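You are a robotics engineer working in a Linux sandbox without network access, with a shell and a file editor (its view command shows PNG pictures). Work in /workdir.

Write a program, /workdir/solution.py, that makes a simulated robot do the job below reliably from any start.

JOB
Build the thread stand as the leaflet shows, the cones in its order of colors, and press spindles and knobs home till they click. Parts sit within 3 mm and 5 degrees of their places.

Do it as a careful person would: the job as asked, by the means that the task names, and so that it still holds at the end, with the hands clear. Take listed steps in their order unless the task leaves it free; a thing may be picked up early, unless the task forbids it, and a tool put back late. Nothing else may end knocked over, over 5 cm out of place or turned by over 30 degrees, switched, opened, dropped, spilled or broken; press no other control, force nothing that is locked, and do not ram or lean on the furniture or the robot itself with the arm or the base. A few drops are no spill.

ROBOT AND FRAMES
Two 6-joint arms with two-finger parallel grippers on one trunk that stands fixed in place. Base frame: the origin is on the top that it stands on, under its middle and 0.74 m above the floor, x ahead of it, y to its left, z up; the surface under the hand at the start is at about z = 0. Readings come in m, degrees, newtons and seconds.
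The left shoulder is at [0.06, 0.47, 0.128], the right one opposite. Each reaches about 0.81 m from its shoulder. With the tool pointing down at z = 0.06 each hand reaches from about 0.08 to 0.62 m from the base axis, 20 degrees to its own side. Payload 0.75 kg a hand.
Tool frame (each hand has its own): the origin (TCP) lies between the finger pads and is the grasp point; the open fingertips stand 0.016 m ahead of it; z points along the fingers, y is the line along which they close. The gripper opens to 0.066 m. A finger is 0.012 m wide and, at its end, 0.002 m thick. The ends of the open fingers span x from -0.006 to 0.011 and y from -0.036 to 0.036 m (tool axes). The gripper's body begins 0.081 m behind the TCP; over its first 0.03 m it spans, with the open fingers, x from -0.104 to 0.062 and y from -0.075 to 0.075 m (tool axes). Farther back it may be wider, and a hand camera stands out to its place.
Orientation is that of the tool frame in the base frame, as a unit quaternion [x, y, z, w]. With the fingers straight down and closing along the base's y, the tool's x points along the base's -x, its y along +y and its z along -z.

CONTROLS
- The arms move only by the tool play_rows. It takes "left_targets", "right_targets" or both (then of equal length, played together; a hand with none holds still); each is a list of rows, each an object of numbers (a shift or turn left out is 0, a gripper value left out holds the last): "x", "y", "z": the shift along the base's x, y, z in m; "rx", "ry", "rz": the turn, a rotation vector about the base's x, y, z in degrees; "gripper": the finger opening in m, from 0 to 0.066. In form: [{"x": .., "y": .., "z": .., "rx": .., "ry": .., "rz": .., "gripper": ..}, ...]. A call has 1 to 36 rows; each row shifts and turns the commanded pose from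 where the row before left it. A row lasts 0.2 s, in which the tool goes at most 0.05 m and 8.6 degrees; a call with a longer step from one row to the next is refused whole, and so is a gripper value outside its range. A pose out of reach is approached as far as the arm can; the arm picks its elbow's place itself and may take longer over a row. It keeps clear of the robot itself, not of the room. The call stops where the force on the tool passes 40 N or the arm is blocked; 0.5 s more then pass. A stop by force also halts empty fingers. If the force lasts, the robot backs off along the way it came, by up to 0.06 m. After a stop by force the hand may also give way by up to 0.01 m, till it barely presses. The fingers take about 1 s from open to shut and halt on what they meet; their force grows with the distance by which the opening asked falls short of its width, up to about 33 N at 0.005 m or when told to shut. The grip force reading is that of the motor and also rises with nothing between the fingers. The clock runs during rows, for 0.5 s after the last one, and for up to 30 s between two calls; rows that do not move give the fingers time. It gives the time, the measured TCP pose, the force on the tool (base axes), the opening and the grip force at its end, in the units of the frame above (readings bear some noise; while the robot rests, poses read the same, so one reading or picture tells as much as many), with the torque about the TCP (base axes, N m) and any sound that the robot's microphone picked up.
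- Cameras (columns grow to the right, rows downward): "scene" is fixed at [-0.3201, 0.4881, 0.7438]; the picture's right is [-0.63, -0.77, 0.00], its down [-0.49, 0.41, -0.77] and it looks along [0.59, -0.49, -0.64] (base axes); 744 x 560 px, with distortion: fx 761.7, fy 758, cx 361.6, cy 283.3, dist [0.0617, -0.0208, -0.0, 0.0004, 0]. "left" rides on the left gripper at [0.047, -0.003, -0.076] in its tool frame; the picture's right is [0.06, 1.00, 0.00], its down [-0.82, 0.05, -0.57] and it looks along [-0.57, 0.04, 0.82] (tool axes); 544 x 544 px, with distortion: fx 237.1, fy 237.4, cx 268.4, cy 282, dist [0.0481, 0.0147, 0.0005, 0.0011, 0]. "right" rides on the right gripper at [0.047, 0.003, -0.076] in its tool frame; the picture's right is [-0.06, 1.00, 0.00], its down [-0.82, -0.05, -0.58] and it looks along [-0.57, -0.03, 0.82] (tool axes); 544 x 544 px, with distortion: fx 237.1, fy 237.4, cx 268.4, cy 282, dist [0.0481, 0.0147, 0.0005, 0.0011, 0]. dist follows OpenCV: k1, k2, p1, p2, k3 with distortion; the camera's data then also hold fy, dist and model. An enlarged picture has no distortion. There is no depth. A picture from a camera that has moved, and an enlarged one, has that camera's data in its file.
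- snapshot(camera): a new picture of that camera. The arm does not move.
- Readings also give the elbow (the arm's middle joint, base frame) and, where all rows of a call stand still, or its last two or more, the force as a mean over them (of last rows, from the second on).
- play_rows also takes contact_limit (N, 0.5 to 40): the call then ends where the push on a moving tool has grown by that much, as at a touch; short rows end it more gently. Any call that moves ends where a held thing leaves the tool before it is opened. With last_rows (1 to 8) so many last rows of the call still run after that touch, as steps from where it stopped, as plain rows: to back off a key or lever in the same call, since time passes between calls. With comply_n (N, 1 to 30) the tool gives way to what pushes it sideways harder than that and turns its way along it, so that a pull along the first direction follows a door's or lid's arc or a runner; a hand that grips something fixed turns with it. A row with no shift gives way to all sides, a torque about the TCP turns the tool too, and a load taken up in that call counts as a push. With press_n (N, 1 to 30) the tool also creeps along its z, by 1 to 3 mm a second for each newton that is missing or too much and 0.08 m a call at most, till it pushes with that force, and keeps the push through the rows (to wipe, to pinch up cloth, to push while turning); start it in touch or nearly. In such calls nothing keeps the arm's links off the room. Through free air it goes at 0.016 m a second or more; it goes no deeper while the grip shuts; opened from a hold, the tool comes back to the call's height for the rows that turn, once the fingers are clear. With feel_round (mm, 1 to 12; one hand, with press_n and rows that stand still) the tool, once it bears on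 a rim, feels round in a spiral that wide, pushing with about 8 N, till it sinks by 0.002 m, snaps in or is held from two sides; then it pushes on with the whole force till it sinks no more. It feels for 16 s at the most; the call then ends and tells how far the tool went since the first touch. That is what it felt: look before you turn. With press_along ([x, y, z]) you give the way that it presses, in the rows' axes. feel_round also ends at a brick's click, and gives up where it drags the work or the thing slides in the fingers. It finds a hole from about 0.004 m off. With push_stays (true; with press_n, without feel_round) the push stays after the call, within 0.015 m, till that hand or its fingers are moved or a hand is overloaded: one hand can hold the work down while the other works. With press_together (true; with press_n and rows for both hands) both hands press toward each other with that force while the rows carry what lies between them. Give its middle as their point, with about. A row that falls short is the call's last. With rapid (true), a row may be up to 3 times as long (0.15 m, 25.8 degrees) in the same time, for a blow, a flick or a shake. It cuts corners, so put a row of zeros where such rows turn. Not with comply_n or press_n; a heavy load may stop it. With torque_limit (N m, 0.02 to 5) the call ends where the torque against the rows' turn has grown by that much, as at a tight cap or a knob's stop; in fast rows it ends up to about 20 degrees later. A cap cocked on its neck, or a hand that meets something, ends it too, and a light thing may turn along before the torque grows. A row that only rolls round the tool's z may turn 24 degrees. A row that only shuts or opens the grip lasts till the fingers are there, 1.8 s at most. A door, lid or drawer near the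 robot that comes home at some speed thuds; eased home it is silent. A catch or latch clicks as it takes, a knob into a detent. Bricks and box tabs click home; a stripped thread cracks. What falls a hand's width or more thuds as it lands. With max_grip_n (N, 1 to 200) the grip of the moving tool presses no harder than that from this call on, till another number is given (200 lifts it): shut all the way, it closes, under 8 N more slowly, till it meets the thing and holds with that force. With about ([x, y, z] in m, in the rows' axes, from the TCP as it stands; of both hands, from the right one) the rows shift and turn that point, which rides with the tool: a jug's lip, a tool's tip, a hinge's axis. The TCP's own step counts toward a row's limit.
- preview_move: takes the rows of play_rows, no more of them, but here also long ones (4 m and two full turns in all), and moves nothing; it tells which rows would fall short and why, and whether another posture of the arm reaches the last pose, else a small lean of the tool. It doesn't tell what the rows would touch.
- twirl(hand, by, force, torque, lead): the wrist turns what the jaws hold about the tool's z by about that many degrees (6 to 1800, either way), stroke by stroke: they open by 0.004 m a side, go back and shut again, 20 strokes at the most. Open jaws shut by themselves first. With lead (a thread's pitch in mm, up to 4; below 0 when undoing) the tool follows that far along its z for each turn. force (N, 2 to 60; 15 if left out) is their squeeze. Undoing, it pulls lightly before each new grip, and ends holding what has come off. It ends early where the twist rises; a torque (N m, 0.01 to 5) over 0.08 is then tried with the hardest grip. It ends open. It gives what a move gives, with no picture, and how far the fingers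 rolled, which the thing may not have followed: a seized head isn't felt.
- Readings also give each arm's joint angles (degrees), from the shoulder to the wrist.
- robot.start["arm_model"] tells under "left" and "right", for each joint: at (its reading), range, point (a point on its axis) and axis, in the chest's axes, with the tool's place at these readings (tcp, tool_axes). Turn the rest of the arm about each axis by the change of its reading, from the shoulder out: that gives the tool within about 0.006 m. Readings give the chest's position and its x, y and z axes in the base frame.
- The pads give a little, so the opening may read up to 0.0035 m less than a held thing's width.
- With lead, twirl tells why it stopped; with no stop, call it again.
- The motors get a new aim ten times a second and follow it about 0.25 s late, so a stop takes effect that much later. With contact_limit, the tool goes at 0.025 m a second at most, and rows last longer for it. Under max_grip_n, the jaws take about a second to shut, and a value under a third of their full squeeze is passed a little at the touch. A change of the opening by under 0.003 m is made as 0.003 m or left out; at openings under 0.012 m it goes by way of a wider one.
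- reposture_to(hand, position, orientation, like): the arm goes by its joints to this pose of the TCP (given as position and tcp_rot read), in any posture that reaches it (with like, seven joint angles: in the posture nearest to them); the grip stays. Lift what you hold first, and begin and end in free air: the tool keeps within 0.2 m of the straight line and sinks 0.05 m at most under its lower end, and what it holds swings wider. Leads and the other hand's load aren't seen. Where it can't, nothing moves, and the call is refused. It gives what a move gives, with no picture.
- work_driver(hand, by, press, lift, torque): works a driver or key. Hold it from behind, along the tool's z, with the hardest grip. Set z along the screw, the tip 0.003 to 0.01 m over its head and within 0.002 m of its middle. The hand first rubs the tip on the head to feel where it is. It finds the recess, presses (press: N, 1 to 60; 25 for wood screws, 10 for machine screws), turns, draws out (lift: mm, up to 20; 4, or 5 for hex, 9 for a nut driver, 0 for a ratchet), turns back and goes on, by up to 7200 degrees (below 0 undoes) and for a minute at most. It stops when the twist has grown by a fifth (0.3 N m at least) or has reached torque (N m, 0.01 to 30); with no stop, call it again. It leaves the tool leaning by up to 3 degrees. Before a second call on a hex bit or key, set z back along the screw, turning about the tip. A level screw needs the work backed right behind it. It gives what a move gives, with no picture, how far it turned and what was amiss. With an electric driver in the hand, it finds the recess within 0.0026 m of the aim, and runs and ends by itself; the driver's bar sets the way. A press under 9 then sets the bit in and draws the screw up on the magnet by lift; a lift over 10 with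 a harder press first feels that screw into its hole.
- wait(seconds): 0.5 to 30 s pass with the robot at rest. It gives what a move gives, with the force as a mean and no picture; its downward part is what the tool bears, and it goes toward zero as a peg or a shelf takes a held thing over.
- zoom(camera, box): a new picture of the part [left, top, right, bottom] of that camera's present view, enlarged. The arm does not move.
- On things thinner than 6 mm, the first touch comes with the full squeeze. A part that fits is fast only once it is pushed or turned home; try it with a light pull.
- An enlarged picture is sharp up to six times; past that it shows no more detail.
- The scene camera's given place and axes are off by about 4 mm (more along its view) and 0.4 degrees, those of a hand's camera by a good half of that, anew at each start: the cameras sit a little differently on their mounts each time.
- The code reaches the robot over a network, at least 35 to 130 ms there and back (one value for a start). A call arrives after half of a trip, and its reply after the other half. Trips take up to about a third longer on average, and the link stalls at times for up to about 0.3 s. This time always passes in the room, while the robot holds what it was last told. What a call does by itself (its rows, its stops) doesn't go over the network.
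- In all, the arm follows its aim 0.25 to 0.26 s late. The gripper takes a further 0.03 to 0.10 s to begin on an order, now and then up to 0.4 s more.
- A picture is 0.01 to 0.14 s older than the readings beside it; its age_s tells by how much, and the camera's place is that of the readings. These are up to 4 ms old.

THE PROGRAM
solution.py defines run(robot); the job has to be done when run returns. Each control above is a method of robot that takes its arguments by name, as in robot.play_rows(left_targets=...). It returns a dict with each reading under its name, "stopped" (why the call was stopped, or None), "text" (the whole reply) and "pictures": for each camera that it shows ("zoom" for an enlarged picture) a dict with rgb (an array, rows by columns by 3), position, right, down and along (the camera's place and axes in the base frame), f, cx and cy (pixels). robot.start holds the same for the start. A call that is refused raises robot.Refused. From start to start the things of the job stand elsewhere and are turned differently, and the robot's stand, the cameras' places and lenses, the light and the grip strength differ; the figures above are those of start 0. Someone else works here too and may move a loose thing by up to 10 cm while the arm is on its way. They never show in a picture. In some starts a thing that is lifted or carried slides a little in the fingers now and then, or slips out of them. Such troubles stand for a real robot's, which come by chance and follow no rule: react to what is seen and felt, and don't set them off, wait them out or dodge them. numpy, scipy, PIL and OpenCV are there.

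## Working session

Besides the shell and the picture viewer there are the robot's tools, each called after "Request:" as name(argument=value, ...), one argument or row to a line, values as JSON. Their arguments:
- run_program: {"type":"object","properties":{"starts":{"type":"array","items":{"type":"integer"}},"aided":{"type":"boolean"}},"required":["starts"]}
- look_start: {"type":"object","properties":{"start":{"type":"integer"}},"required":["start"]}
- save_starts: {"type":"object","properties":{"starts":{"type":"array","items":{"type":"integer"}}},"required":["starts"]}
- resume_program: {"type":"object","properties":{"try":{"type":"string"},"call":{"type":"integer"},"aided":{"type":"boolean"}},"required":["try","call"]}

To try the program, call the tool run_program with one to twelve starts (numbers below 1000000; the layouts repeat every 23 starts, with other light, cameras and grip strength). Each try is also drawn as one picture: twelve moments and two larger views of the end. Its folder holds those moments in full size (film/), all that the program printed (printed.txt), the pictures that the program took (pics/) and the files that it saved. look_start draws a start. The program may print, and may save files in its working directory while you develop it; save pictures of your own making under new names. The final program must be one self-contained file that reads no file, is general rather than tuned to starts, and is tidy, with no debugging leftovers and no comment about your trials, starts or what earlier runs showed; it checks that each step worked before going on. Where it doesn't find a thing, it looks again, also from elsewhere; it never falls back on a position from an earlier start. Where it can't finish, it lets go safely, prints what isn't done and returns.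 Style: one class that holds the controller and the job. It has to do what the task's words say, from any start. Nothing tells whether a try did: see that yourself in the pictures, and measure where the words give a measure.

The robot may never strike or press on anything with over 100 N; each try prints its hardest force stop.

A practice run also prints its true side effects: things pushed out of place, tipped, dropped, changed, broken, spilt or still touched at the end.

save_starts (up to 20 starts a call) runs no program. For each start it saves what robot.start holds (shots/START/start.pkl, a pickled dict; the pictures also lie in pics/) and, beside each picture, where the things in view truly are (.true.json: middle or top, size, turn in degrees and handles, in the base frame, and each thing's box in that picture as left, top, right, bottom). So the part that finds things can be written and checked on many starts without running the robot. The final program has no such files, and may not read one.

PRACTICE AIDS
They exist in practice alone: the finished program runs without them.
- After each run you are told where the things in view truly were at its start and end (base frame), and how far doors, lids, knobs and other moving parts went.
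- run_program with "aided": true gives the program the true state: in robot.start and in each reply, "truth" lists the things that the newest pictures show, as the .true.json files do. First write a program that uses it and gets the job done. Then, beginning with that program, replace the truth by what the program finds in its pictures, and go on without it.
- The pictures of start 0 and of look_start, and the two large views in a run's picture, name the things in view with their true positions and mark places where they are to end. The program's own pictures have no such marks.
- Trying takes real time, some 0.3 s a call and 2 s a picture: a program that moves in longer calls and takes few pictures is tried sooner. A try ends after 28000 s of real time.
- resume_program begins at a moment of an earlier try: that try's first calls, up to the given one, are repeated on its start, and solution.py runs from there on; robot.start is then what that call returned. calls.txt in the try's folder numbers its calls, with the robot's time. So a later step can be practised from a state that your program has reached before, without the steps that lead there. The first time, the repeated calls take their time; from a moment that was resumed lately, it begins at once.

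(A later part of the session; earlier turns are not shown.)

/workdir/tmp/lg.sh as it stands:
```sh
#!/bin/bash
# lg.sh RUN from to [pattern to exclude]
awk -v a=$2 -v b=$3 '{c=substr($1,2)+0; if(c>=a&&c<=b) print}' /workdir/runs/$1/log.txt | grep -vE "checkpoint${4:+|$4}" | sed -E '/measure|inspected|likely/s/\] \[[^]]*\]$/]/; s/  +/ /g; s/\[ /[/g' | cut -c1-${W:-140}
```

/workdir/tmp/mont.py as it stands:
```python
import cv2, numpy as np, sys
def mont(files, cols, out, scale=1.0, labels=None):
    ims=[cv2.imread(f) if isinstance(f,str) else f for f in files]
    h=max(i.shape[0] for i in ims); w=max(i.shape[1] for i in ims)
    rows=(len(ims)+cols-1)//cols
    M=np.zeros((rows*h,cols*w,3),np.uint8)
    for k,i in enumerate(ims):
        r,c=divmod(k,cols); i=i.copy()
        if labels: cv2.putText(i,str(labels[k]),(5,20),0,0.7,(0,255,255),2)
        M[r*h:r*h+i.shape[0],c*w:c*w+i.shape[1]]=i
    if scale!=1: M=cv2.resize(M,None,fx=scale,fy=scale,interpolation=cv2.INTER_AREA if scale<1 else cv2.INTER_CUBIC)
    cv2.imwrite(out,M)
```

```bash
cd /workdir && cat src/75_handle.py
```

```text
    # ---- Measuring parts

    def close_up(self, hand, balls):
        return self.look(hand, np.concatenate([balls[:, :3] + balls[:, 3:] * way for way in np.r_[np.eye(3), -np.eye(3)]]))

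    def measure(self, name, views, spread, pivot=(0, 0, 0), reach=0.004, least=0.35):
        """Fits a thing to the views near where the map has it, and notes the pose; tells whether it was found there."""
        thing = self.things[name]
        fit = fit_pose(views, thing.kind, self.pose(name), spread, (reach, reach / 2, 0.001, 0.0005), pivot, self.screen(name))
        LOG("  measure", name, round(fit.share, 2), fit.count, (carry(fit.pose, pivot) - carry(self.pose(name), pivot)) * 1e3, np.degrees(fit.pose[:2, 2]), np.sqrt(np.diag(fit.cover))[:3] * 1e3)  # dev
        found = fit.share > least and fit.count > 55 * least
        if found:
            self.note(name, fit.pose, thing.on)
        return found

    def locate(self, hand, name):
        """Measures where a part lies, from close by; it counts as lost if it is not there."""
        thing, upward = self.things[name], np.abs(self.pose(name)[2, :3])
        swing = 0.003 + 0.007 * (thing.kind in RODS) + 0.04 * upward
        spread = np.r_[0.004 - 0.0025 * upward, swing * (1, 1, thing.kind == "bar")]
        pivot = GRIP[thing.kind].heights[0] if upward[2] > 0.7 else ROLLER[thing.kind][0]
        thing.lost = not self.measure(name, [self.close_up(hand, self.balls([name]))], spread, pivot * UP, 0.005, 0.18 if thing.stray else 0.3)
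        return not thing.lost

    def measure_hold(self, hand):
        """Measures how the held part sits in the fingers, where it may have slid or swung; tells whether it was seen."""
        name, width = self.held(hand), self.width(hand)
        thing, grip = self.things[name], GRIP[self.things[name].kind]
        if width < 0.3 * grip.width:
            return False
        view = self.close_up(hand, self.balls([name]) + (0, 0, 0, 0.008))
        pivot, best, best_score = carry(inverse(thing.local), TIP - grip.depth * UP), None, 0.25
        spread = (0.002, 0.0007, 0.003, 0.015, 0.05, 0.02 * (name == "bar"))
        squash = min(1.0, (width + 0.001) / grip.width) if grip.pinch else 1.0
        for doubt, swing, sink in sorted((min(0.6 * abs(a) + 8 * abs(b), 0.25), a, b) for a in np.arange(-14, 15) * 0.07 for b in (0, 0.005, 0.01, -0.004)):
            if best_score + doubt > 0.68:
                break
            T = view.tool @ thing.local @ frame(pivot - sink * UP, turn_y(swing)) @ frame(-pivot)
            fit = fit_pose([view], thing.kind, T, spread, (0.003, 0.0015, 0.0007, 0.0005), pivot, squash=squash)
            if fit.share - doubt > best_score and fit.count > 20:
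                best, best_score = fit, fit.share - doubt
        LOG("  hold", name, "unseen") if best is None else LOG("  hold", name, round(best.share, 2), best.count, "moved", (inverse(view.tool) @ best.pose - thing.local)[:3, 3] * 1e3, np.degrees((inverse(view.tool) @ best.pose - thing.local)[:3, 2]), "w", round(self.width(hand) * 1e3, 1))  # dev
        if best:
            thing.local = inverse(view.tool) @ best.pose
        return best is not None

    def check_hold(self, hand):
        if not self.measure_hold(hand):
            raise RuntimeError(f"the {self.held(hand)} is not seen in the fingers")

    def slid(self, name, hold):
        """How far any point of a held part has moved since it was held so."""
        points = BALLS[self.things[name].kind][:, :3]
        return np.linalg.norm(carry(self.things[name].local, points) - carry(hold, points), axis=1).max()

    def measure_base(self, views, hole):
        """Measures the base afresh, true above all at that hole; tells whether it was seen."""
        at = np.array([HOLE_X[hole], 0, 0])
        self.things["base"].local[2, 3] = BASE_TOP
        seen = self.measure("base", views, (0.003, 0.003, 0.0008, 0.003, 0.003, 0.01), at)
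        R = turn_z(yaw_of(self.pose("base")))
        self.things["base"].local = frame(carry(self.pose("base"), at) - R @ at, R)
        return seen

    def rod_in(self, hole):
        return self.part_at("spindle", hole) or self.part_at("post", hole)

    def top(self, name):
        """The middle of a turned part's top, in its own frame."""
        return TURNED[self.things[name].kind].outline[-1][0] / 1000 * UP

    def find_mouth(self, hand, hole, wide):
        """Measures the point at which a part enters: the hole's mouth, or the top of the rod in it, which may lean."""
        rod = self.rod_in(hole)
        mouth = carry(self.pose("base"), (HOLE_X[hole], 0, 0))
        view = self.close_up(hand, self.balls([rod]) + (0, 0, 0, 0.012) if rod else np.array([[*mouth, 0.03]]))
        seen = self.measure_base([wide, view], hole)
        if rod:
            self.note(rod, frame(self.seat(self.things[rod].kind, hole)[:3, 3], self.pose(rod)[:3, :3]), "base")
            if self.measure(rod, [view], (0.0004, 0.0004, 0.0004, 0.012, 0.012, 0), least=0.25) or (seen and self.things[rod].home):
                return carry(self.pose(rod), self.top(rod))
        if not seen:
            self.things["base"].lost = True
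            raise RuntimeError("the base is not where it was")
        if rod:
            self.lose(rod)
            raise RuntimeError(f"the {rod} is not seen in its hole")
        return carry(self.pose("base"), (HOLE_X[hole], 0, 0))

    def front_post(self, R):
        """The hole of the post that lies ahead of a hand that holds the bar with these axes."""
        return 5 * int(R[:, 0] @ self.pose("base")[:3, 0] < 0)

    def measure_rear_post(self, hand, R):
        """Carries the bar past the post that will be out of sight behind the hand, and measures that post."""
        hole = 5 - self.front_post(R)
        tip = carry(self.pose(self.rod_in(hole)), self.top(self.rod_in(hole)))
        goal = frame(tip - R @ (self.arm[hand].mount[:3, 3] + (-0.03, 0.045 * np.sign(R[0, 1]), 0.16)), R)
        if self.strain(hand, goal) < 20:
            self.travel(hand, goal, rest=3)
            self.find_mouth(hand, hole, self.look(hand))

    def claim_seat(self, name):
        """Notes a part as seated if it sits at a free seat that it may have; tells whether it does."""
        thing, catch = self.things[name], SEAT[self.things[name].kind].catch
        for hole in self.holes(thing.kind):
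            off = inverse(self.seat(thing.kind, hole)) @ self.pose(name)
            straight = off[2, 2] > np.cos(np.radians(5)) and (name != "bar" or abs(off[1, 0]) < 0.03)
            if (straight and np.hypot(*off[:2, 3]) < 0.005 and abs(off[2, 3] - catch) < 0.0027 + catch
                    and name in self.candidates(thing.kind, hole) and not self.part_at(thing.kind, hole)):
                self.note(name, self.pose(name), "base")
                thing.hole, thing.stray = hole, False
                return True
        return False

    # ---- Handling parts

    def layout(self):
        return np.array([np.zeros(3) if thing.lost else self.pose(name)[:3, 3] for name, thing in self.things.items() if thing.on not in HANDS])

    def unmoved(self, layout):
        return np.abs(self.layout() - layout).max() < 0.006

    def pick(self, grasp):
        """Takes a part and lifts it; does nothing more once things turn out to have been moved."""
        hand, name = grasp.hand, grasp.name
        thing, grip = self.things[name], GRIP[self.things[name].kind]
        LOG("pick", name, hand, "lean %.0f" % np.degrees(np.arccos(np.clip(-grasp.hold[2, 2], -1, 1))), "cost %.1f" % grasp.total, "" if grasp.stop is None else f"stop {grasp.stop[:3, 3] * 1e3} {grasp.stop[:3, 2]}", "gape", grasp.gape, np.array(grasp.out).ravel() * 1e3)  # dev
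        self.note(name, grasp.pose, thing.on)
        layout = self.layout()

        def goal(back):
            return self.pose(name) @ inverse(grasp.hold) @ frame((0, 0, -back))

        def still_there():
            found = self.locate(hand, name)
            self.notice([self.look(hand)])
            return found and not self.claim_seat(name) and self.unmoved(layout)

        self.park(HANDS[hand == "left"])
        self.travel(hand, grasp.watch, opening=grasp.gape, rest=3)
        if not still_there():
            return
        if np.linalg.norm(goal(grasp.back)[:3, 3] - grasp.watch[:3, 3]) > 0.015:
            self.glide(hand, goal(grasp.back), 0.09, rest=2)
            if not still_there():
                return
        self.settle(hand, goal(grasp.back - 0.004), TIP, 0.0012)
        self.glide(hand, goal(0), 0.04)
        self.settle(hand, goal(0), TIP, 0.001, 4)
        LOG("  at grasp", self.miss(hand, goal(0), TIP) * 1e3)  # dev
        width = self.pinch(hand, grip.pinch) if grip.pinch else self.grip(hand, 0)
        LOG("  width", width * 1e3, self.state[hand + "_finger_force"])  # dev
        if not -0.005 < width - grip.width < 0.003:
            self.let_go(hand, grasp.gape, grasp.back)
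            self.lose(name)
            raise RuntimeError(f"the fingers missed the {name}")
        T = self.tool(hand)
        hold = inverse(T) @ self.pose(name)
        if thing.kind in TURNED:
            hold = hold @ frame(R=turn_z(np.arctan2(-hold[1, 0], hold[1, 1])))
        hold[1, 3] -= carry(hold, (0, 0, carry(inverse(hold), TIP)[2]))[1]
        thing.on, thing.local, self.offers = hand, hold, 0
        for shift in grasp.out:
            self.glide(hand, shifted(T, shift), 0.04, rest=2)
        self.check_hold(hand)

    def let_go(self, hand, opening, back):
        self.grip(hand, min(opening, OPEN))
        self.glide(hand, self.tool(hand) @ frame((0, 0, -back)), 0.06, rest=1)

    def upright(self, hand, R):
        """The tool axes nearest to R in which the held part stands straight."""
        return turn(np.cross(R @ self.things[self.held(hand)].local[:3, 2], UP)) @ R

    def set_down(self, hand, pose):
        """Sets the held part down on the table, unless the place turns out to be taken or the hold to have changed."""
        name, layout = self.held(hand), self.layout()
        thing = self.things[name]
        planned, goal = thing.local, self.setting(hand, name, thing.local, pose).tool
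        LOG("set down", name, pose[:3, 3] * 1e3, pose[:3, 2])  # dev
        if goal is None:
            return
        self.travel(hand, shifted(goal, CRUISE * UP), rest=2)
        self.notice([self.look(hand)])
        self.measure_hold(hand)
        if self.unmoved(layout) and self.slid(name, planned) < 0.004:
            goal = goal @ planned @ inverse(thing.local)
            self.glide(hand, shifted(goal, 0.008 * UP), 0.07)
            self.glide(hand, shifted(goal, -0.002 * UP), 0.02, touching=True)
            LOG("  down at", self.pose(name)[:3, 3] * 1e3)  # dev
            back = self.backing(thing.kind, thing.local)
            self.note(name, shifted(self.pose(name), (pose[2, 3] - self.pose(name)[2, 3]) * UP))
            thing.stray = pose[2, 2] < 0.99 or thing.kind in (*RODS, "bar")
            self.let_go(hand, GRIP[thing.kind].width + 0.012, back)
            if not self.locate(hand, name):
                self.lose(name)

    def put_away(self, hand):
        """Sets the held part down at any bare place: at rest if that can be done, else as it hangs in the fingers."""
        name = self.held(hand)
        thing = self.things[name]
        hanging = [resting_pose(thing.kind, spot, tool_axes(heading) @ thing.local[:3, :3])
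                   for spot in self.free_spots(name, [hand]) for heading in np.radians(np.arange(0, 360, 60))]
        for poses in (self.stops(name, [hand], lying=True), hanging):
            setting = min((self.setting(hand, name, thing.local, pose) for pose in poses), key=lambda setting: setting.cost, default=None)
            if setting and setting.tool is not None:
                return self.set_down(hand, setting.pose)
        raise RuntimeError(f"no way to set the {name} down")

    def alignment(self, hand, hole, R, wide):
        """The tool frame, turned about as R, at which the held part begins to enter, and its points that do."""
        name, R = self.held(hand), self.upright(hand, R)
        hold = self.things[name].local
        if name != "bar":
            return frame(self.find_mouth(hand, hole, wide) - R @ hold[:3, 3], R), hold[None, :3, 3]
        self.find_mouth(hand, self.front_post(R), wide)
        tips = np.array([carry(self.pose(rod), self.top(rod)) for rod in map(self.rod_in, (0, 5))])
        along, wanted = R @ hold[:3, 0], unit(tips[1] - tips[0])
        R = turn_z(np.cross(along, wanted)[2] / (along @ wanted)) @ R
        return frame(tips.mean(0) - R @ hold[:3, 3], R), carry(hold, np.outer(HOLE_X[::5], (1, 0, 0)))

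    def enter(self, hand, goal, feet):
        """Brings the feet down just past the goal frame, on the line along which the shoulder alone moves them; tells whether they went in."""
        reach = carry(goal, feet).mean(0) - self.arm[hand].shoulder
        slant = UP - reach[2] * reach * (1, 1, 0) / (reach[:2] @ reach[:2])
        trace = []  # dev
        self.glide(hand, shifted(goal, 0.009 * slant), 0.04)
        for height in (0.0065, 0.004, 0.002):
            self.steer(hand, shifted(goal, height * slant), feet)
        self.settle(hand, shifted(goal, 0.002 * slant), feet, 0.0005 + 0.0002 * len(feet))
        trace.append(self.miss(hand, goal, feet).ravel() * 1e3)  # dev
        depth, reached = 0.0, 0.002
        for _ in range(6):
            self.steer(hand, shifted(goal, -depth * UP - 0.002 * slant), feet, touching=True)
            trace.append(self.miss(hand, goal, feet).ravel() * 1e3)  # dev
            before, reached = reached, self.miss(hand, goal, feet)[:, 2].mean()
            if reached < -0.0037 or (depth > 0.003 and reached > min(before - 0.0003, -0.0008)):
                break
            depth = min(depth + (0.004 if reached < 0.001 else 0.001), 0.006)
        LOG("  try", *np.round(trace, 1))  # dev
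        return reached < -0.0037

    def mate(self, hand, hole, seating):
        """Brings the held part over its hole or rod, feels it in, lowers it and lets go."""
        name, layout = self.held(hand), self.layout()
        thing, seat = self.things[name], SEAT[self.things[name].kind]
        LOG("mate", name, hole, "cost %.1f" % seating.cost, seating.drop)  # dev
        self.offers += 1
        planned, clicks = thing.local, self.clicks
        if name == "bar":
            self.measure_rear_post(hand, seating.tool[:3, :3])
        self.travel(hand, seating.hover, rest=3)
        wide = self.look(hand)
        self.notice([wide])
        self.check_hold(hand)
        if not self.unmoved(layout) or self.slid(name, planned) > 0.008:
            return
        hold, (goal, feet) = thing.local, self.alignment(hand, hole, seating.tool[:3, :3], wide)
        entered = self.enter(hand, shifted(goal, self.luck.normal(0, min(0.0003 * self.unrest, 0.001), 3) * (1, 1, 0)), feet)
        if not (entered and (thing.kind in RODS or (self.measure_hold(hand) and self.slid(name, hold) < 0.0025))):
            self.glide(hand, shifted(goal, HOVER * UP), 0.04)
            raise RuntimeError(f"the {name} did not go in")
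        seated = shifted(goal, (seat.catch + seating.drop - seat.slide) * UP)
        for _ in range(3):
            self.glide(hand, shifted(seated, -0.001 * UP), 0.03, touching=True, rest=1)
            short = self.miss(hand, seated, feet)[:, 2].mean()
            if short < 0.002:
                break
        LOG("  lowered", self.miss(hand, seated, feet).ravel() * 1e3, INFO(self, hand))  # dev
        if name == "bar" and short > 0.006:
            self.glide(hand, shifted(goal, HOVER * UP), 0.02)
            raise RuntimeError("the bar is not on both posts")
        back = self.backing(thing.kind, thing.local)
        self.note(name, shifted(self.seat(thing.kind, hole), seat.catch * UP))
        self.let_go(hand, GRIP[thing.kind].width + 0.012, back)
        tilt = 0.01 if thing.kind in RODS else 0.005
        view = self.close_up(hand, self.balls([name]))
        if not (self.measure(name, [view], (0.001, 0.001, 0.003, tilt, tilt, 0.01 * (name == "bar"))) and self.claim_seat(name)):
            self.lose(name)
            raise RuntimeError(f"the {name} is not seen at its seat")
        thing.home = self.clicks > clicks

    def press(self, name):
        """Presses a part home with the tips of the shut fingers, harder and harder till it clicks."""
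        thing, top, stances = self.things[name], carry(self.pose(name), self.top(name)), []
        for hand in HANDS:
            frames = [frame(top - R @ TIP, R) for R in (tool_axes(heading) for heading in np.radians(np.arange(0, 360, 12)))]
            cost, T = self.stance(hand, frames, lambda T: [shifted(T, 0.03 * UP)], 0, name)
            stances.append((cost + 10 * np.linalg.norm(top - self.arm[hand].shoulder), hand, T))
        cost, hand, T = min(stances, key=lambda stance: stance[0])
        if T is None:
            raise RuntimeError(f"no way to press the {name}")
        LOG("press", name, hand, "cost %.1f" % cost)  # dev
        self.park(HANDS[hand == "left"])
        self.travel(hand, shifted(T, 0.03 * UP), opening=0, rest=3)
        wide, layout = self.look(hand), self.layout()
        self.notice([wide])
        if not self.unmoved(layout):
            return
        view = self.close_up(hand, self.balls([name]) + (0, 0, 0, 0.01))
        self.measure_base([wide, view], thing.hole)
        if not self.measure(name, [view], (0.001, 0.001, 0.0015, 0.012, 0.012, 0)):
            self.lose(name)
            raise RuntimeError(f"the {name} is not seen at its seat")
        goal = shifted(T, carry(self.pose(name), self.top(name)) - top)
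        top, clicks = carry(goal, TIP), self.clicks
        self.glide(hand, shifted(goal, 0.008 * UP), 0.05)
        self.settle(hand, shifted(goal, 0.003 * UP), TIP, 0.0008)
        self.steer(hand, shifted(goal, -0.002 * UP), TIP, touching=True)
        for force in (12, 22, 28, 33, 38, 43, 48):
            stopped = self.drive(hand, [self.solve(hand, goal)], rest=1, push=(top, -force * UP))
            LOG("  push", force, self.miss(hand, goal, TIP) * 1e3, INFO(self, hand), self.clicks - clicks)  # dev
            if stopped or self.clicks > clicks or np.linalg.norm(self.miss(hand, goal, TIP)) > 0.008:
                break
        self.drive(hand, [self.solve(hand, goal)], touching=True)
        self.glide(hand, shifted(goal, 0.03 * UP), 0.05, rest=1)
        if self.clicks == clicks:
            raise RuntimeError(f"the {name} did not click")
        thing.home = True
        self.note(name, shifted(self.pose(name), -SEAT[thing.kind].catch * UP), "base")
```

```bash
cd /workdir && cat src/80_job.py src/99_run.py; cat exp/dev.py exp/full.py exp/inj.py exp/fi.py
```

```text
    # ---- The job

    def holes(self, kind):
        """The holes at which parts of a kind belong, in the order in which they are served."""
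        rising = [int(hole) for hole in np.argsort(carry(self.pose("base"), np.outer(HOLE_X, (1, 0, 0)))[:, 1])]
        inner, ends = rising[1:5], rising[::5]
        return {"spindle": inner, "pad": inner[::-1], "cone": inner, "post": ends, "bar": [0], "knob": ends[::-1]}[kind]

    def candidates(self, kind, hole):
        """The parts that may still go to that hole."""
        return [name for name, thing in self.things.items()
                if thing.kind == kind and thing.hole is None and (kind != "cone" or thing.colour == self.order[hole - 1])]

    def part_at(self, kind, hole):
        return next((name for name, thing in self.things.items() if thing.kind == kind and thing.hole == hole), None)

    def open_steps(self):
        """What is still to do, in the leaflet's order."""
        steps = []
        for kind in ("spindle", "pad", "cone", "post", "bar", "knob"):
            parts = {hole: self.things.get(self.part_at(kind, hole)) for hole in self.holes(kind)}
            steps += [("fit", kind, hole) for hole, part in parts.items() if not part]
            steps += [("press home", kind, hole) for hole, part in parts.items() if SEAT[kind].catch and not (part and part.home)]
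        return steps

    def fetch(self, kind, hole):
        """Takes a part for that hole, one that has gone astray first, and sets it down again if it needs another grip."""
        names = [name for name in self.candidates(kind, hole) if not self.things[name].lost]
        for group in ([name for name in names if self.things[name].stray], [name for name in names if not self.things[name].stray]):
            grasp = min(filter(None, (self.plan(name, hole) for name in group)), key=lambda grasp: grasp.total, default=None)
            if grasp:
                self.pick(grasp)
                if grasp.stop is not None and self.held(grasp.hand):
                    self.set_down(grasp.hand, grasp.stop)
                return
        raise RuntimeError(f"no {kind} can be taken")

    def advance(self, action, kind, hole):
        """Makes the next move toward a step; a part that will not go in is set down and taken anew."""
        hand = next(filter(self.held, HANDS), None)
        if hand:
            name = self.held(hand)
            wanted = action == "fit" and name in self.candidates(kind, hole) and self.offers < 10
            seating = self.seating(hand, name, self.things[name].local, hole) if wanted else None
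            if seating and seating.cost < np.inf:
                self.mate(hand, hole, seating)
            else:
                self.put_away(hand)
        elif self.missing():
            self.search()
        elif action == "fit":
            self.fetch(kind, hole)
        else:
            self.press(self.part_at(kind, hole))

    def recover(self):
        """Finds out whether a part that was carried is still in the fingers."""
        for hand in filter(self.held, HANDS):
            name = self.held(hand)
            self.play(hand, [{}] * 4)
            if not self.measure_hold(hand) and self.grip(hand, 0) < 0.004:
                self.note(name, shifted(self.pose(name), -bottom(self.balls([name])) * UP))
                self.lose(name)

    def prepare(self):
        self.find_base()
        self.calibrate()
        CHECKPOINT(self, "calibrated")  # dev
        self.survey()
        CHECKPOINT(self, "surveyed")  # dev

    def build(self):
        """Works through the open steps, with other choices after each trouble."""
        tries = Counter()
        while True:
            step = next((step for step in self.open_steps() if step[0] == "fit" or tries[step] < 5), None)
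            if step is None or tries[step] == 30:
                return
            if step[1] == STOP_AT: return  # dev
            if not tries[step]:
                self.unrest = 0.0
            CHECKPOINT(self, step)  # dev
            tries[step] += 1
            try:
                self.advance(*step)
            except RuntimeError as trouble:
                LOG("TROUBLE", trouble)  # dev
                self.unrest += 0.7
                self.recover()

    def lower_and_release(self, hand):
        """Lowers the held part straight down till it bears on something, and lets go."""
        name = self.held(hand)
        thing = self.things[name]
        back = self.backing(thing.kind, thing.local)
        self.glide(hand, shifted(self.tool(hand), -bottom(self.balls([name])) * UP), 0.02, touching=True, contact_limit=12)
        self.lose(name)
        self.let_go(hand, GRIP[thing.kind].width + 0.012, back)

    def withdraw(self):
        """Sets down what is still held and takes both hands out of the way, open."""
        for hand in sorted(HANDS, key=lambda hand: not self.held(hand)):
            for release in (self.put_away, self.put_away, self.lower_and_release):
                try:
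                    if self.held(hand):
                        release(hand)
                    if not self.held(hand):
                        self.park(hand)
                        self.grip(hand, OPEN)
                        break
                except RuntimeError as trouble:
                    print(f"While withdrawing: {trouble}.")

    def run(self):
        try:
            self.prepare()
            self.build()
            undone = [f"{action} the {kind}" + f" at hole {hole + 1} of 6" * (kind != "bar") for action, kind, hole in self.open_steps()]
        except RuntimeError as trouble:
            undone = [f"build the stand ({trouble})"]
        self.withdraw()
        print("Not done: " + "; ".join(undone) + "." if undone else "The thread stand is built.")


def run(robot):
    ThreadStand(robot).run()


import pickle, time, os
np.set_printoptions(precision=2,suppress=True,linewidth=200)
def pack(v):
    d={k:x for k,x in vars(v).items() if k in ('camera','f','centre','pose','tool','read_joints')}
    d['png']=cv2.imencode('.png',v.colours.astype(np.uint8))[1].tobytes(); d['free']=cv2.imencode('.png',v.free)[1].tobytes()
    return d
def save_state(s,name):
    d={k:v for k,v in vars(s).items() if k not in('robot',)}
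    d['state']={k:v for k,v in s.state.items() if k!='pictures'}
    pickle.dump(d,open(name,'wb'))
def load_state(robot,path):
    s=ThreadStand.__new__(ThreadStand); vars(s).update(pickle.load(open(path,'rb'))); s.robot=robot; s.log=[]
    if not hasattr(s,'things'):
        s.things={name: Record(kind=kind, colour=colour, on=None, local=None, lost=True, hole=None, home=False) for name, kind, colour in THINGS}
        s.note('base',s.base); s.order=None; s.clicks=0; s.luck=np.random.default_rng(0); s.unrest=0
    for t in s.things.values():
        if not hasattr(t,'stray'): t.stray=False
    if not hasattr(s,'searches'): s.searches=Counter(); s.offers=0
    return s
def resume(robot,run,name='state.pkl'):
    s=load_state(robot,f'/workdir/runs/{run}/{name}'); s.state=robot.start; s.views=[]
    for h,a in s.arm.items():
        if not hasattr(a,'command'): s.rebase(h)
    return s
def snap(s,cam,points=None,border=0.1):
    v=s.look(cam,points,border); s.views.append(pack(v)); pickle.dump(s.views,open('views.pkl','wb')); return v
def around(p,r,h=0): return [np.add(p,d) for d in ((r,0,0),(-r,0,0),(0,r,0),(0,-r,0),(r,0,h),(-r,0,h),(0,r,h),(0,-r,h))]
def info(s,h): 
    st=s.state
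    return f"t{st['t']:.1f} p{s.tool(h)[:3,3]*1e3} F{np.array(st[h+'_ft_force'])} w{st[h+'_grip_width']*1e3:.1f} g{st[h+'_finger_force']} stop={st['stopped']}"
def gauge(s,c):
    b=carry(s.base,(0,-.006,0)); a=np.arctan2(b[1],b[0])-np.arctan2(c[1],c[0])
    return lambda *p: turn_z(a)@np.array(p,float)
def fitpart(v,kind,T,spread,reaches=(0.004,0.002,0.001,0.0005),**k):
    return fit_pose(v if isinstance(v,list) else [v],lambda eye:turned_edges(kind,eye),T,spread,reaches,**k)
def extra(s):
    return [l for l in s.state['text'].split('\n') if not l.startswith(('left','right','chest','t:'))]
STOP_AT=None
VERBOSE=False
DEV=Record(calls=0,t=0,file=None,views={},notes=[])
def LOG(*a):
    line=f"[{DEV.calls} {DEV.t:.0f}s] "+' '.join(map(str,a))
    if DEV.file: DEV.file.write(line+'\n'); DEV.file.flush()
    elif os.environ.get('V'): print(line)
    if a[0] in('TROUBLE','GONE','STOPPED') and not(a[0]=='STOPPED' and 'left the tool' in line): DEV.notes.append(line[:70].replace('TROUBLE the ',''))
def INFO(s,h):
    st=s.state
    return f"F{np.array(st[h+'_ft_force'])} w{st[h+'_grip_width']*1e3:.1f} stop={st['stopped']}"
def CHECKPOINT(s,what):
    if DEV.file and not os.path.exists(f'state_{DEV.calls}.pkl'):
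        LOG('checkpoint',what); save_state(s,f'state_{DEV.calls}.pkl'); pickle.dump(DEV.views,open('meta.pkl','wb'))
class Counted:
    def __init__(s,robot): s.r=robot; s.start=robot.start; s.Refused=robot.Refused
    def __getattr__(s,k):
        def call(**kw):
            DEV.calls+=1
            out=getattr(s.r,k)(**kw); DEV.t=out.get('t',DEV.t)
            for l in out['text'].splitlines():
                if l.startswith('heard') and 'snap' not in l: LOG('HEARD',l)
            if out.get('stopped'): LOG('stopped' if 'in row 1 ' in out['stopped'] and 'left the tool' in out['stopped'] and len(list(kw.values())[0])==1 else 'STOPPED',out['stopped'][:70])
            return out
        return call
def start_dev(robot,run=None,call=0):
    DEV.file=open('log.txt','w'); DEV.calls=call; robot=Counted(robot)
    mv=ThreadStand.make_view
    def make_view(s,camera,picture):
        v=mv(s,camera,picture)
        DEV.views[DEV.calls]=dict({k:x for k,x in vars(v).items() if k in ('camera','f','centre','pose','tool','read_joints')},
            free=cv2.imencode('.png',v.free)[1].tobytes(),things=pickle.dumps(s.things),state={k:x for k,x in s.state.items() if k not in('pictures','truth')})
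        return v
    ThreadStand.make_view=make_view
    if run is None: return ThreadStand(robot)
    return resume(robot,run,f'state_{call}.pkl' if os.path.exists(f'/workdir/runs/{run}/state_{call}.pkl') else 'state.pkl')
def finish_dev(s,job):
    import traceback
    t=time.process_time()
    try: job(); msg='finished'
    except RuntimeError as e: msg='GAVE UP: '+str(e)
    except Exception as e: msg=str(e) if type(e).__name__=='Cut' else traceback.format_exc()[-500:]
    LOG(msg); CHECKPOINT(s,'end'); pickle.dump(DEV.views,open('meta.pkl','wb'))
    print('; '.join(DEV.notes[:10])); print(msg,f'calls {DEV.calls} cpu {time.process_time()-t:.0f}')
def run(robot):
    s=start_dev(robot)
    def job():
        s.prepare(); s.build(); s.withdraw()
        if s.open_steps(): raise RuntimeError(str(s.open_steps()[:2]))
    finish_dev(s,job)
def inject(s,robot,chance,seed=0,kinds=None):
    rng=np.random.default_rng(int(abs(robot.start['left_position'][0]*1e4+robot.start['right_position'][1]*1e6))+seed)
    travel,play=ThreadStand.travel,ThreadStand.play; seen=set()
    def travel2(self,hand,goal,**o):
        name=self.held(hand)
        if name and name not in seen:
            seen.add(name); kind=self.things[name].kind
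            if rng.random()<chance and (kinds is None or kind in kinds):
                def cut(self,hand,rows,**o):
                    ThreadStand.play=play
                    k=int(min(len(rows)-1,len(rows)*rng.uniform(0.05,0.95)))
                    rows=[dict(r) for r in rows[:k+3]]; rows[k]['gripper']=min(GRIP[kind].width+0.012,OPEN)
                    play(self,hand,rows,**o); self.grip(hand,GRIP[kind].pinch); self.rebase(hand)
                    LOG('INJECT',name,self.pose(name)[:3,3]*1e3); DEV.drops.append(name); raise RuntimeError('cut '+name)
                ThreadStand.play=cut
        try: return travel(self,hand,goal,**o)
        finally: ThreadStand.play=play
    ThreadStand.travel=travel2; DEV.drops=[]
class Cut(Exception): pass
def limit_search(n=130):
    search,outlook=ThreadStand.search,ThreadStand.outlook; DEV.since=None
    def search2(self):
        DEV.since=DEV.calls
        try: return search(self)
        finally: DEV.since=None
    def outlook2(self,*a):
        if DEV.since is not None and DEV.calls-DEV.since>n: raise Cut('long search '+str(self.missing()))
        return outlook(self,*a)
    ThreadStand.search,ThreadStand.outlook=search2,outlook2
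limit_search()
def run(robot):
    s=start_dev(robot); inject(s,robot,0.3,SEED)
    def job():
        s.prepare(); s.build(); s.withdraw()
        if s.open_steps(): raise RuntimeError(str(s.open_steps()[:2]))
    finish_dev(s,job)
SEED=0
```

```bash
cd /workdir && ls runs | tail -18; ls runs/044_start44 | grep -v state_; ls runs/044_start44/film; W=170 tmp/lg.sh 044_start44 525 580; cat tmp/ov.py tmp/off.py tmp/ed.py
```

```text
042_start27
042_start28
043_start30
043_start31
043_start32
043_start33
043_start34
043_start35
043_start36
043_start37
044_start38
044_start39
044_start40
044_start41
044_start42
044_start44
044_start45
044_start46
calls.txt
film
film.png
log.txt
meta.pkl
pics
printed.txt
solution.py
00_0s.png
01_42s.png
02_90s.png
03_122s.png
04_189s.png
05_283s.png
06_401s.png
07_557s.png
08_763s.png
09_896s.png
10_1050s.png
11_1218s.png
[525 834s] lowered [-1.15 0.48 -0.13] F[0.3 -1.7 4.4] w34.8 stop=None
[528 837s] measure yellow cone 0.87 185 [-0.78 0.17 0.33] [-0.08 0.08]
[528 837s] pick post 2 left lean 46 cost 9.6 gape 0.024 [0. 0. 40.]
[530 846s] measure post 2 0.76 99 [-2.5 1.63 1.23] [-0.36 -0.01]
[533 849s] at grasp [-0.05 -0.01 1.22]
[534 850s] width 10.6 32.8
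[536 852s] hold post 2 0.66 89 moved [-0.04 0.11 1.06] [0.1 0.05 -0.1 ] w 10.6
[536 852s] mate post 2 5 cost 3.7 0
[540 863s] hold post 2 0.67 91 moved [-1.41 -0.24 2.32] [0.84 0.27 -0.85] w 10.6
[541 863s] measure base 0.36 10 [-0.47 -0.7 -0.22] [-0. 0.]
[541 863s] TROUBLE the base is not where it was
[543 864s] hold post 2 0.68 92 moved [0.17 -0.04 -0.07] [-0.01 0.03 0.01] w 10.6
[543 864s] mate post 2 5 cost 3.6 0
[546 867s] hold post 2 0.61 83 moved [1.58 -0.19 -1.16] [-0.38 0.11 0.38] w 10.6
[547 867s] measure base 0.33 10 [-0.31 0.57 0.02] [0.01 -0. ]
[547 867s] TROUBLE the base is not where it was
[549 870s] hold post 2 0.61 82 moved [2.5 -0.19 -1.68] [-0.51 0.09 0.52] w 10.6
[549 870s] mate post 2 5 cost 3.0 0
[552 872s] hold post 2 0.62 84 moved [-2.23 0.07 1.64] [0.52 -0.01 -0.53] w 10.6
[553 872s] measure base 0.39 13 [-0.32 -0.2 0.18] [0. 0.]
[553 872s] TROUBLE the base is not where it was
[555 876s] hold post 2 0.62 84 moved [-0.44 0.03 0.26] [0.07 -0.01 -0.07] w 10.6
[555 876s] mate post 2 5 cost 3.6 0
[558 878s] hold post 2 0.61 83 moved [0.72 -0.07 -0.41] [-0.12 0.04 0.12] w 10.6
[559 878s] measure base 0.31 10 [-0.29 0.52 0.32] [0. 0.]
[559 878s] TROUBLE the base is not where it was
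[561 882s] hold post 2 0.62 84 moved [-0.24 -0.02 0.15] [0.05 0.01 -0.05] w 10.6
[561 882s] mate post 2 5 cost 3.4 0
[564 884s] hold post 2 0.66 89 moved [-0.76 -0. 0.47] [0.14 0.03 -0.14] w 10.6
[565 884s] measure base 0.38 15 [-0.18 -0.55 0.05] [0.01 -0. ]
[565 884s] TROUBLE the base is not where it was
[567 888s] hold post 2 0.62 72 moved [-4.75 0. -6.14] [-1.04 0.07 1.07] w 10.6
[567 888s] set down post 2 [14.5 170. 6. ] [1. 0. 0.]
[570 896s] hold post 2 0.68 81 moved [0.5 -0.04 2.16] [0.56 -0.01 -0.58] w 10.6
[572 901s] down at [14.58 170.52 8.53]
[575 904s] measure post 2 0.32 51 [-5.18 1.12 -1.44] [57.29 0.69]
[577 909s] spotted base [309.2 -24.47 20.91] 0.98 275
[577 909s] pick post 2 left lean 90 cost 20.6 stop [97.25 34.05 6. ] [0.5 -0.87 0. ] gape 0.024 [0. 0. 40.]
[579 916s] measure post 2 0.39 59 [1.13 0.69 0. ] [57.29 -0.71]
exec(open('/workdir/tmp/off.py').read())
run=sys.argv[1]; M=pickle.load(open(f'/workdir/runs/{run}/meta.pkl','rb'))
def near(c): return min(M,key=lambda k:abs(k-c-0.1))
cs=[near(int(c.rstrip('r'))) for c in sys.argv[2:]]; print(cs)
ims=[run_view(run,k).rgb if c.endswith('r') else overlay(run,k) for c,k in zip(sys.argv[2:],cs)]
n=len(ims); show(ims,min(n,3) if n not in(4,7,8) else 4,0.8 if n<=3 else 0.65)
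import sys,pickle,glob,json,re,os; sys.path.insert(0,'/workdir/tmp')
import numpy as np
exec(''.join(open(f).read() for f in sorted(glob.glob('/workdir/src/[0-8]*.py'))))
exec(open('/workdir/exp/dev.py').read())
from truth import truth
from mont import mont
np.set_printoptions(precision=2,suppress=True,linewidth=200)
def loadpic(path):
    j=json.load(open(path[:-4]+'.json')); j={k:(np.array(v,float) if isinstance(v,list) else v) for k,v in j.items()}
    j['rgb']=cv2.imread(path)[:,:,::-1].copy(); return j
class Fake:
    Refused=Exception
    def __init__(s,st): s.start=pickle.load(open(f'/workdir/shots/{st%23}/start.pkl','rb'))
def unpack(d):
    rgb=cv2.imdecode(np.frombuffer(d['png'],np.uint8),1)
    v=new_view(rgb); v.rgb=rgb; vars(v).update({k:x for k,x in d.items() if k not in('png','free')})
    v.free&=cv2.imdecode(np.frombuffer(d['free'],np.uint8),0)
    return v
def draw(v,T,edges,im=None,col=(255,0,0)):
    im=v.colours.astype(np.uint8) if im is None else im
    if isinstance(edges,str): edges=model_edges(edges,carry(inverse(T),v.pose[:3,3]))
    for p in project(v,carry(T,edges[:,:3])):
        if np.abs(p).max()<2000: cv2.circle(im,(int(p[0]*16),int(p[1]*16)),12,col,-1,cv2.LINE_AA,4)
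    return im
def views_of(run,name='views.pkl'): return [unpack(d) for d in pickle.load(open(f'/workdir/runs/{run}/{name}','rb'))]
def show(ims,cols,scale=1,out='/workdir/tmp/m.png'):
    ims=[cv2.resize(np.ascontiguousarray(i[:,:,::-1] if i.ndim==3 else np.dstack([i]*3)).astype(np.uint8),None,fx=scale,fy=scale,interpolation=cv2.INTER_AREA if scale<1 else cv2.INTER_CUBIC) for i in ims]
    h=max(i.shape[0] for i in ims); w=max(i.shape[1] for i in ims); rows=-(-len(ims)//cols)
    M=np.zeros((rows*h,cols*w,3),np.uint8)
    for k,i in enumerate(ims):
        cv2.putText(i,str(k),(3,14),0,0.5,(0,255,255),1); M[k//cols*h:k//cols*h+i.shape[0],k%cols*w:k%cols*w+i.shape[1]]=i
    cv2.imwrite(out,M)
def RUN(i): return f"{'026' if i<12 else '027'}_start{i}"
def state_of(run,name='state.pkl'):
    return load_state(None,f'/workdir/runs/{run}/{name}')
def truth_in(s,i):
    tr=truth(i%23); c=[t for t in tr if 'base' in t['name']][0]['centre']
    b=carry(s.pose('base'),(0,-.006,0)); a=np.arctan2(b[1],b[0])-np.arctan2(c[1],c[0])
    out=[]
    for t in tr:
        k={'thread stand base':'base','felt pad':'pad','embroidery cone':'cone','thread guide bar':'bar','guide post':'post','spindle':'spindle','post knob':'knob','parts block':'rack'}.get(t['name'],t['name'])
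        p=turn_z(a)@t['centre']; p[2]=t['foot_top_z'][0]
        out.append((k,frame(p,turn_z(np.radians(t['yaw'])+a))))
    return out
def run_view(run,call):
    M=pickle.load(open(f'/workdir/runs/{run}/meta.pkl','rb')); m=M[call]
    files=sorted(glob.glob(f'/workdir/runs/{run}/pics/*_zoom.png'),key=lambda f:int(os.path.basename(f).split('_')[0]))
    files=files[-len(M):]
    rgb=cv2.imread(files[list(M).index(call)])[:,:,::-1].copy()
    v=new_view(rgb); v.rgb=rgb; vars(v).update({k:x for k,x in m.items() if k not in('free','things')})
    v.free&=cv2.imdecode(np.frombuffer(m['free'],np.uint8),0); v.things=pickle.loads(m['things'])
    return v
def state_at(run,call):
    v=run_view(run,call); f=sorted(glob.glob(f'/workdir/runs/{run}/state_*.pkl'),key=lambda f:int(f.split('_')[-1][:-4]))[-1]
    s=load_state(None,f); s.things=v.things; s.state=v.state
    return s,v
def overlay(run,call,names=None):
    s,v=state_at(run,call); im=v.rgb.copy()
    for n,t in s.things.items():
        if t.local is not None and n!='rest' and (names is None or n in names):
            T=s.pose(n); e=model_edges(t.kind,carry(inverse(T),v.pose[:3,3])); e=e[in_sight(v,carry(T,e[:,:3]),s.screen(n))]
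            if len(e): draw(v,T,e,im)
    return im
def sub(f,a,b,n=1):
    f='/workdir/'+f; s=open(f).read(); assert a in s,(f,a); open(f,'w').write(s.replace(a,b,n))
def between(f,a,b,new):
    f='/workdir/'+f; s=open(f).read(); i=s.index(a); j=s.index(b,i) if b else len(s); open(f,'w').write(s[:i]+new+s[j:])
```

```bash
cd /workdir && python3 tmp/ov.py 044_start44 539 541 541r; W=170 tmp/lg.sh 044_start44 580 720 'likely|measure' | head -70
```

```text
[539, 541, 541]
[588 924s] at grasp [0.1 0.41 0.22]
[589 926s] width 10.8 33.0
[591 928s] hold post 2 0.72 70 moved [1.65 0.2 -1.18] [-0. 0.01 -0.17] w 10.8
[591 928s] set down post 2 [97.25 34.05 6. ] [0.5 -0.87 0. ]
[594 933s] hold post 2 0.76 74 moved [-2.22 0.14 -0.29] [0. -0.08 0.36] w 10.8
[596 937s] down at [97.56 34.09 5.02]
[599 940s] pick post 2 right lean 54 cost 8.2 gape 0.024 [0. 0. 40.]
[608 957s] at grasp [0.39 -0.1 0.53]
[609 958s] width 10.3 32.9
[611 960s] hold post 2 0.58 77 moved [-1.7 -0.29 0.22] [-0.23 0.33 0.32] w 10.3
[611 960s] mate post 2 5 cost 1.3 0
[615 972s] hold post 2 0.61 81 moved [0.34 0.02 1.99] [0.72 -0.06 -0.98] w 10.3
[623 980s] try [0.3 0.4 0.6] [-0.1 -0. -2. ] [-1.1 -0.8 -7.6]
[624 982s] lowered [-1.59 0.12 -1.63] F[9.9 6.2 -0.9] w10.8 stop=None
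[627 984s] pick post 1 left lean 0 cost 0.0 gape 0.024 [0. 0. 40.]
[635 1002s] at grasp [0.8 -0.22 0.4 ]
[636 1003s] width 10.8 33.2
[638 1006s] hold post 1 0.81 104 moved [-0.6 -0.03 -0.77] [0.52 0.14 0. ] w 10.8
[638 1006s] mate post 1 0 cost 0.0 0
[641 1012s] hold post 1 0.75 97 moved [0.06 0.13 -0.1 ] [0. -0.06 -0. ] w 10.8
[648 1020s] try [0.3 -0.4 2.8] [-1. 1.7 -1.3] [0.1 0.4 -4.5]
[649 1021s] lowered [0.3 -0.11 1.5 ] F[5.8 -7.5 3.3] w10.8 stop=None
[652 1025s] pick bar left lean 20 cost 1.1 gape 0.04 [0. 0. 40.]
[660 1036s] at grasp [0.03 -0.08 -0.35]
[661 1037s] width 21.1 32.7
[663 1040s] hold bar 0.85 154 moved [-0.03 0.12 0.14] [0.12 0.09 -0.04] w 21.1
[663 1040s] mate bar 0 cost 0.1 0
[669 1048s] hold bar 0.85 153 moved [0. -0.02 0.01] [-0.01 0.13 0. ] w 21.1
[685 1067s] try [0.1 -0.5 2.9 0.2 -0.5 3.3] [1. -1. 1.2 0.5 -1. 0.8] [1.9 -0.8 -2. 1. -0.8 -2. ] [0.7 -1.2 -6.4 0.5 -1.2 -6.8]
[686 1067s] hold bar 0.85 153 moved [0.03 0. 0.11] [-1.19 0.18 0.45] w 21.1
[687 1069s] TROUBLE the bar did not go in
[689 1070s] hold bar 0.84 152 moved [0.06 -0.03 -0.12] [-0.06 0.12 0.02] w 21.1
[689 1070s] mate bar 0 cost 0.1 0
[695 1078s] hold bar 0.85 154 moved [-0.02 -0.01 0.06] [0.02 0.08 -0.01] w 21.1
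[704 1088s] try [-0.5 -0.2 1.6 -0.1 -0.2 1.4] [-0.2 -0.5 1.6 0.2 -0.5 1. ] [0.1 -0.9 -0.9 0.1 -0.9 -0.9] [-0.2 -0.7 -5.1 -0.1 -0.7 -5.1]
[705 1088s] hold bar 0.86 156 moved [0.04 -0.01 -0.04] [-0.24 0.05 0.09] w 21.1
[706 1090s] lowered [0.55 -0.48 0.97 1.44 -0.48 -0.39] F[0.3 -2.2 5.2] w21.1 stop=None
[709 1093s] pick knob 1 left lean 0 cost 2.7 gape 0.034 [0. 0. 40.]
[717 1112s] at grasp [0.12 -0.17 0.63]
[718 1113s] width 16.8 33.0
[720 1115s] hold knob 1 0.85 53 moved [-0.06 0.37 0.02] [0.22 -0.07 0. ] w 16.8
[720 1115s] mate knob 1 0 cost 3.0 0
```

View /workdir/tmp/m.png

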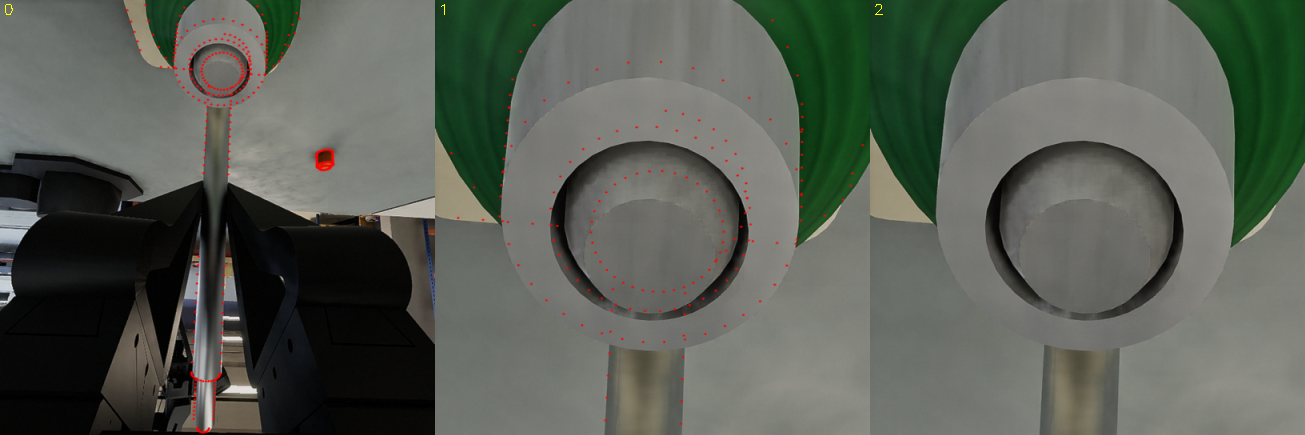

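```bash
cd /workdir && python3 - <<'E'
import cv2,numpy as np
im=cv2.imread('runs/044_start39/film.png'); print(im.shape)
E
cat tmp/mont.py | head -20
```

```text
(1000, 1280, 3)
import cv2, numpy as np, sys
def mont(files, cols, out, scale=1.0, labels=None):
    ims=[cv2.imread(f) if isinstance(f,str) else f for f in files]
    h=max(i.shape[0] for i in ims); w=max(i.shape[1] for i in ims)
    rows=(len(ims)+cols-1)//cols
    M=np.zeros((rows*h,cols*w,3),np.uint8)
    for k,i in enumerate(ims):
        r,c=divmod(k,cols); i=i.copy()
        if labels: cv2.putText(i,str(labels[k]),(5,20),0,0.7,(0,255,255),2)
        M[r*h:r*h+i.shape[0],c*w:c*w+i.shape[1]]=i
    if scale!=1: M=cv2.resize(M,None,fx=scale,fy=scale,interpolation=cv2.INTER_AREA if scale<1 else cv2.INTER_CUBIC)
    cv2.imwrite(out,M)
```

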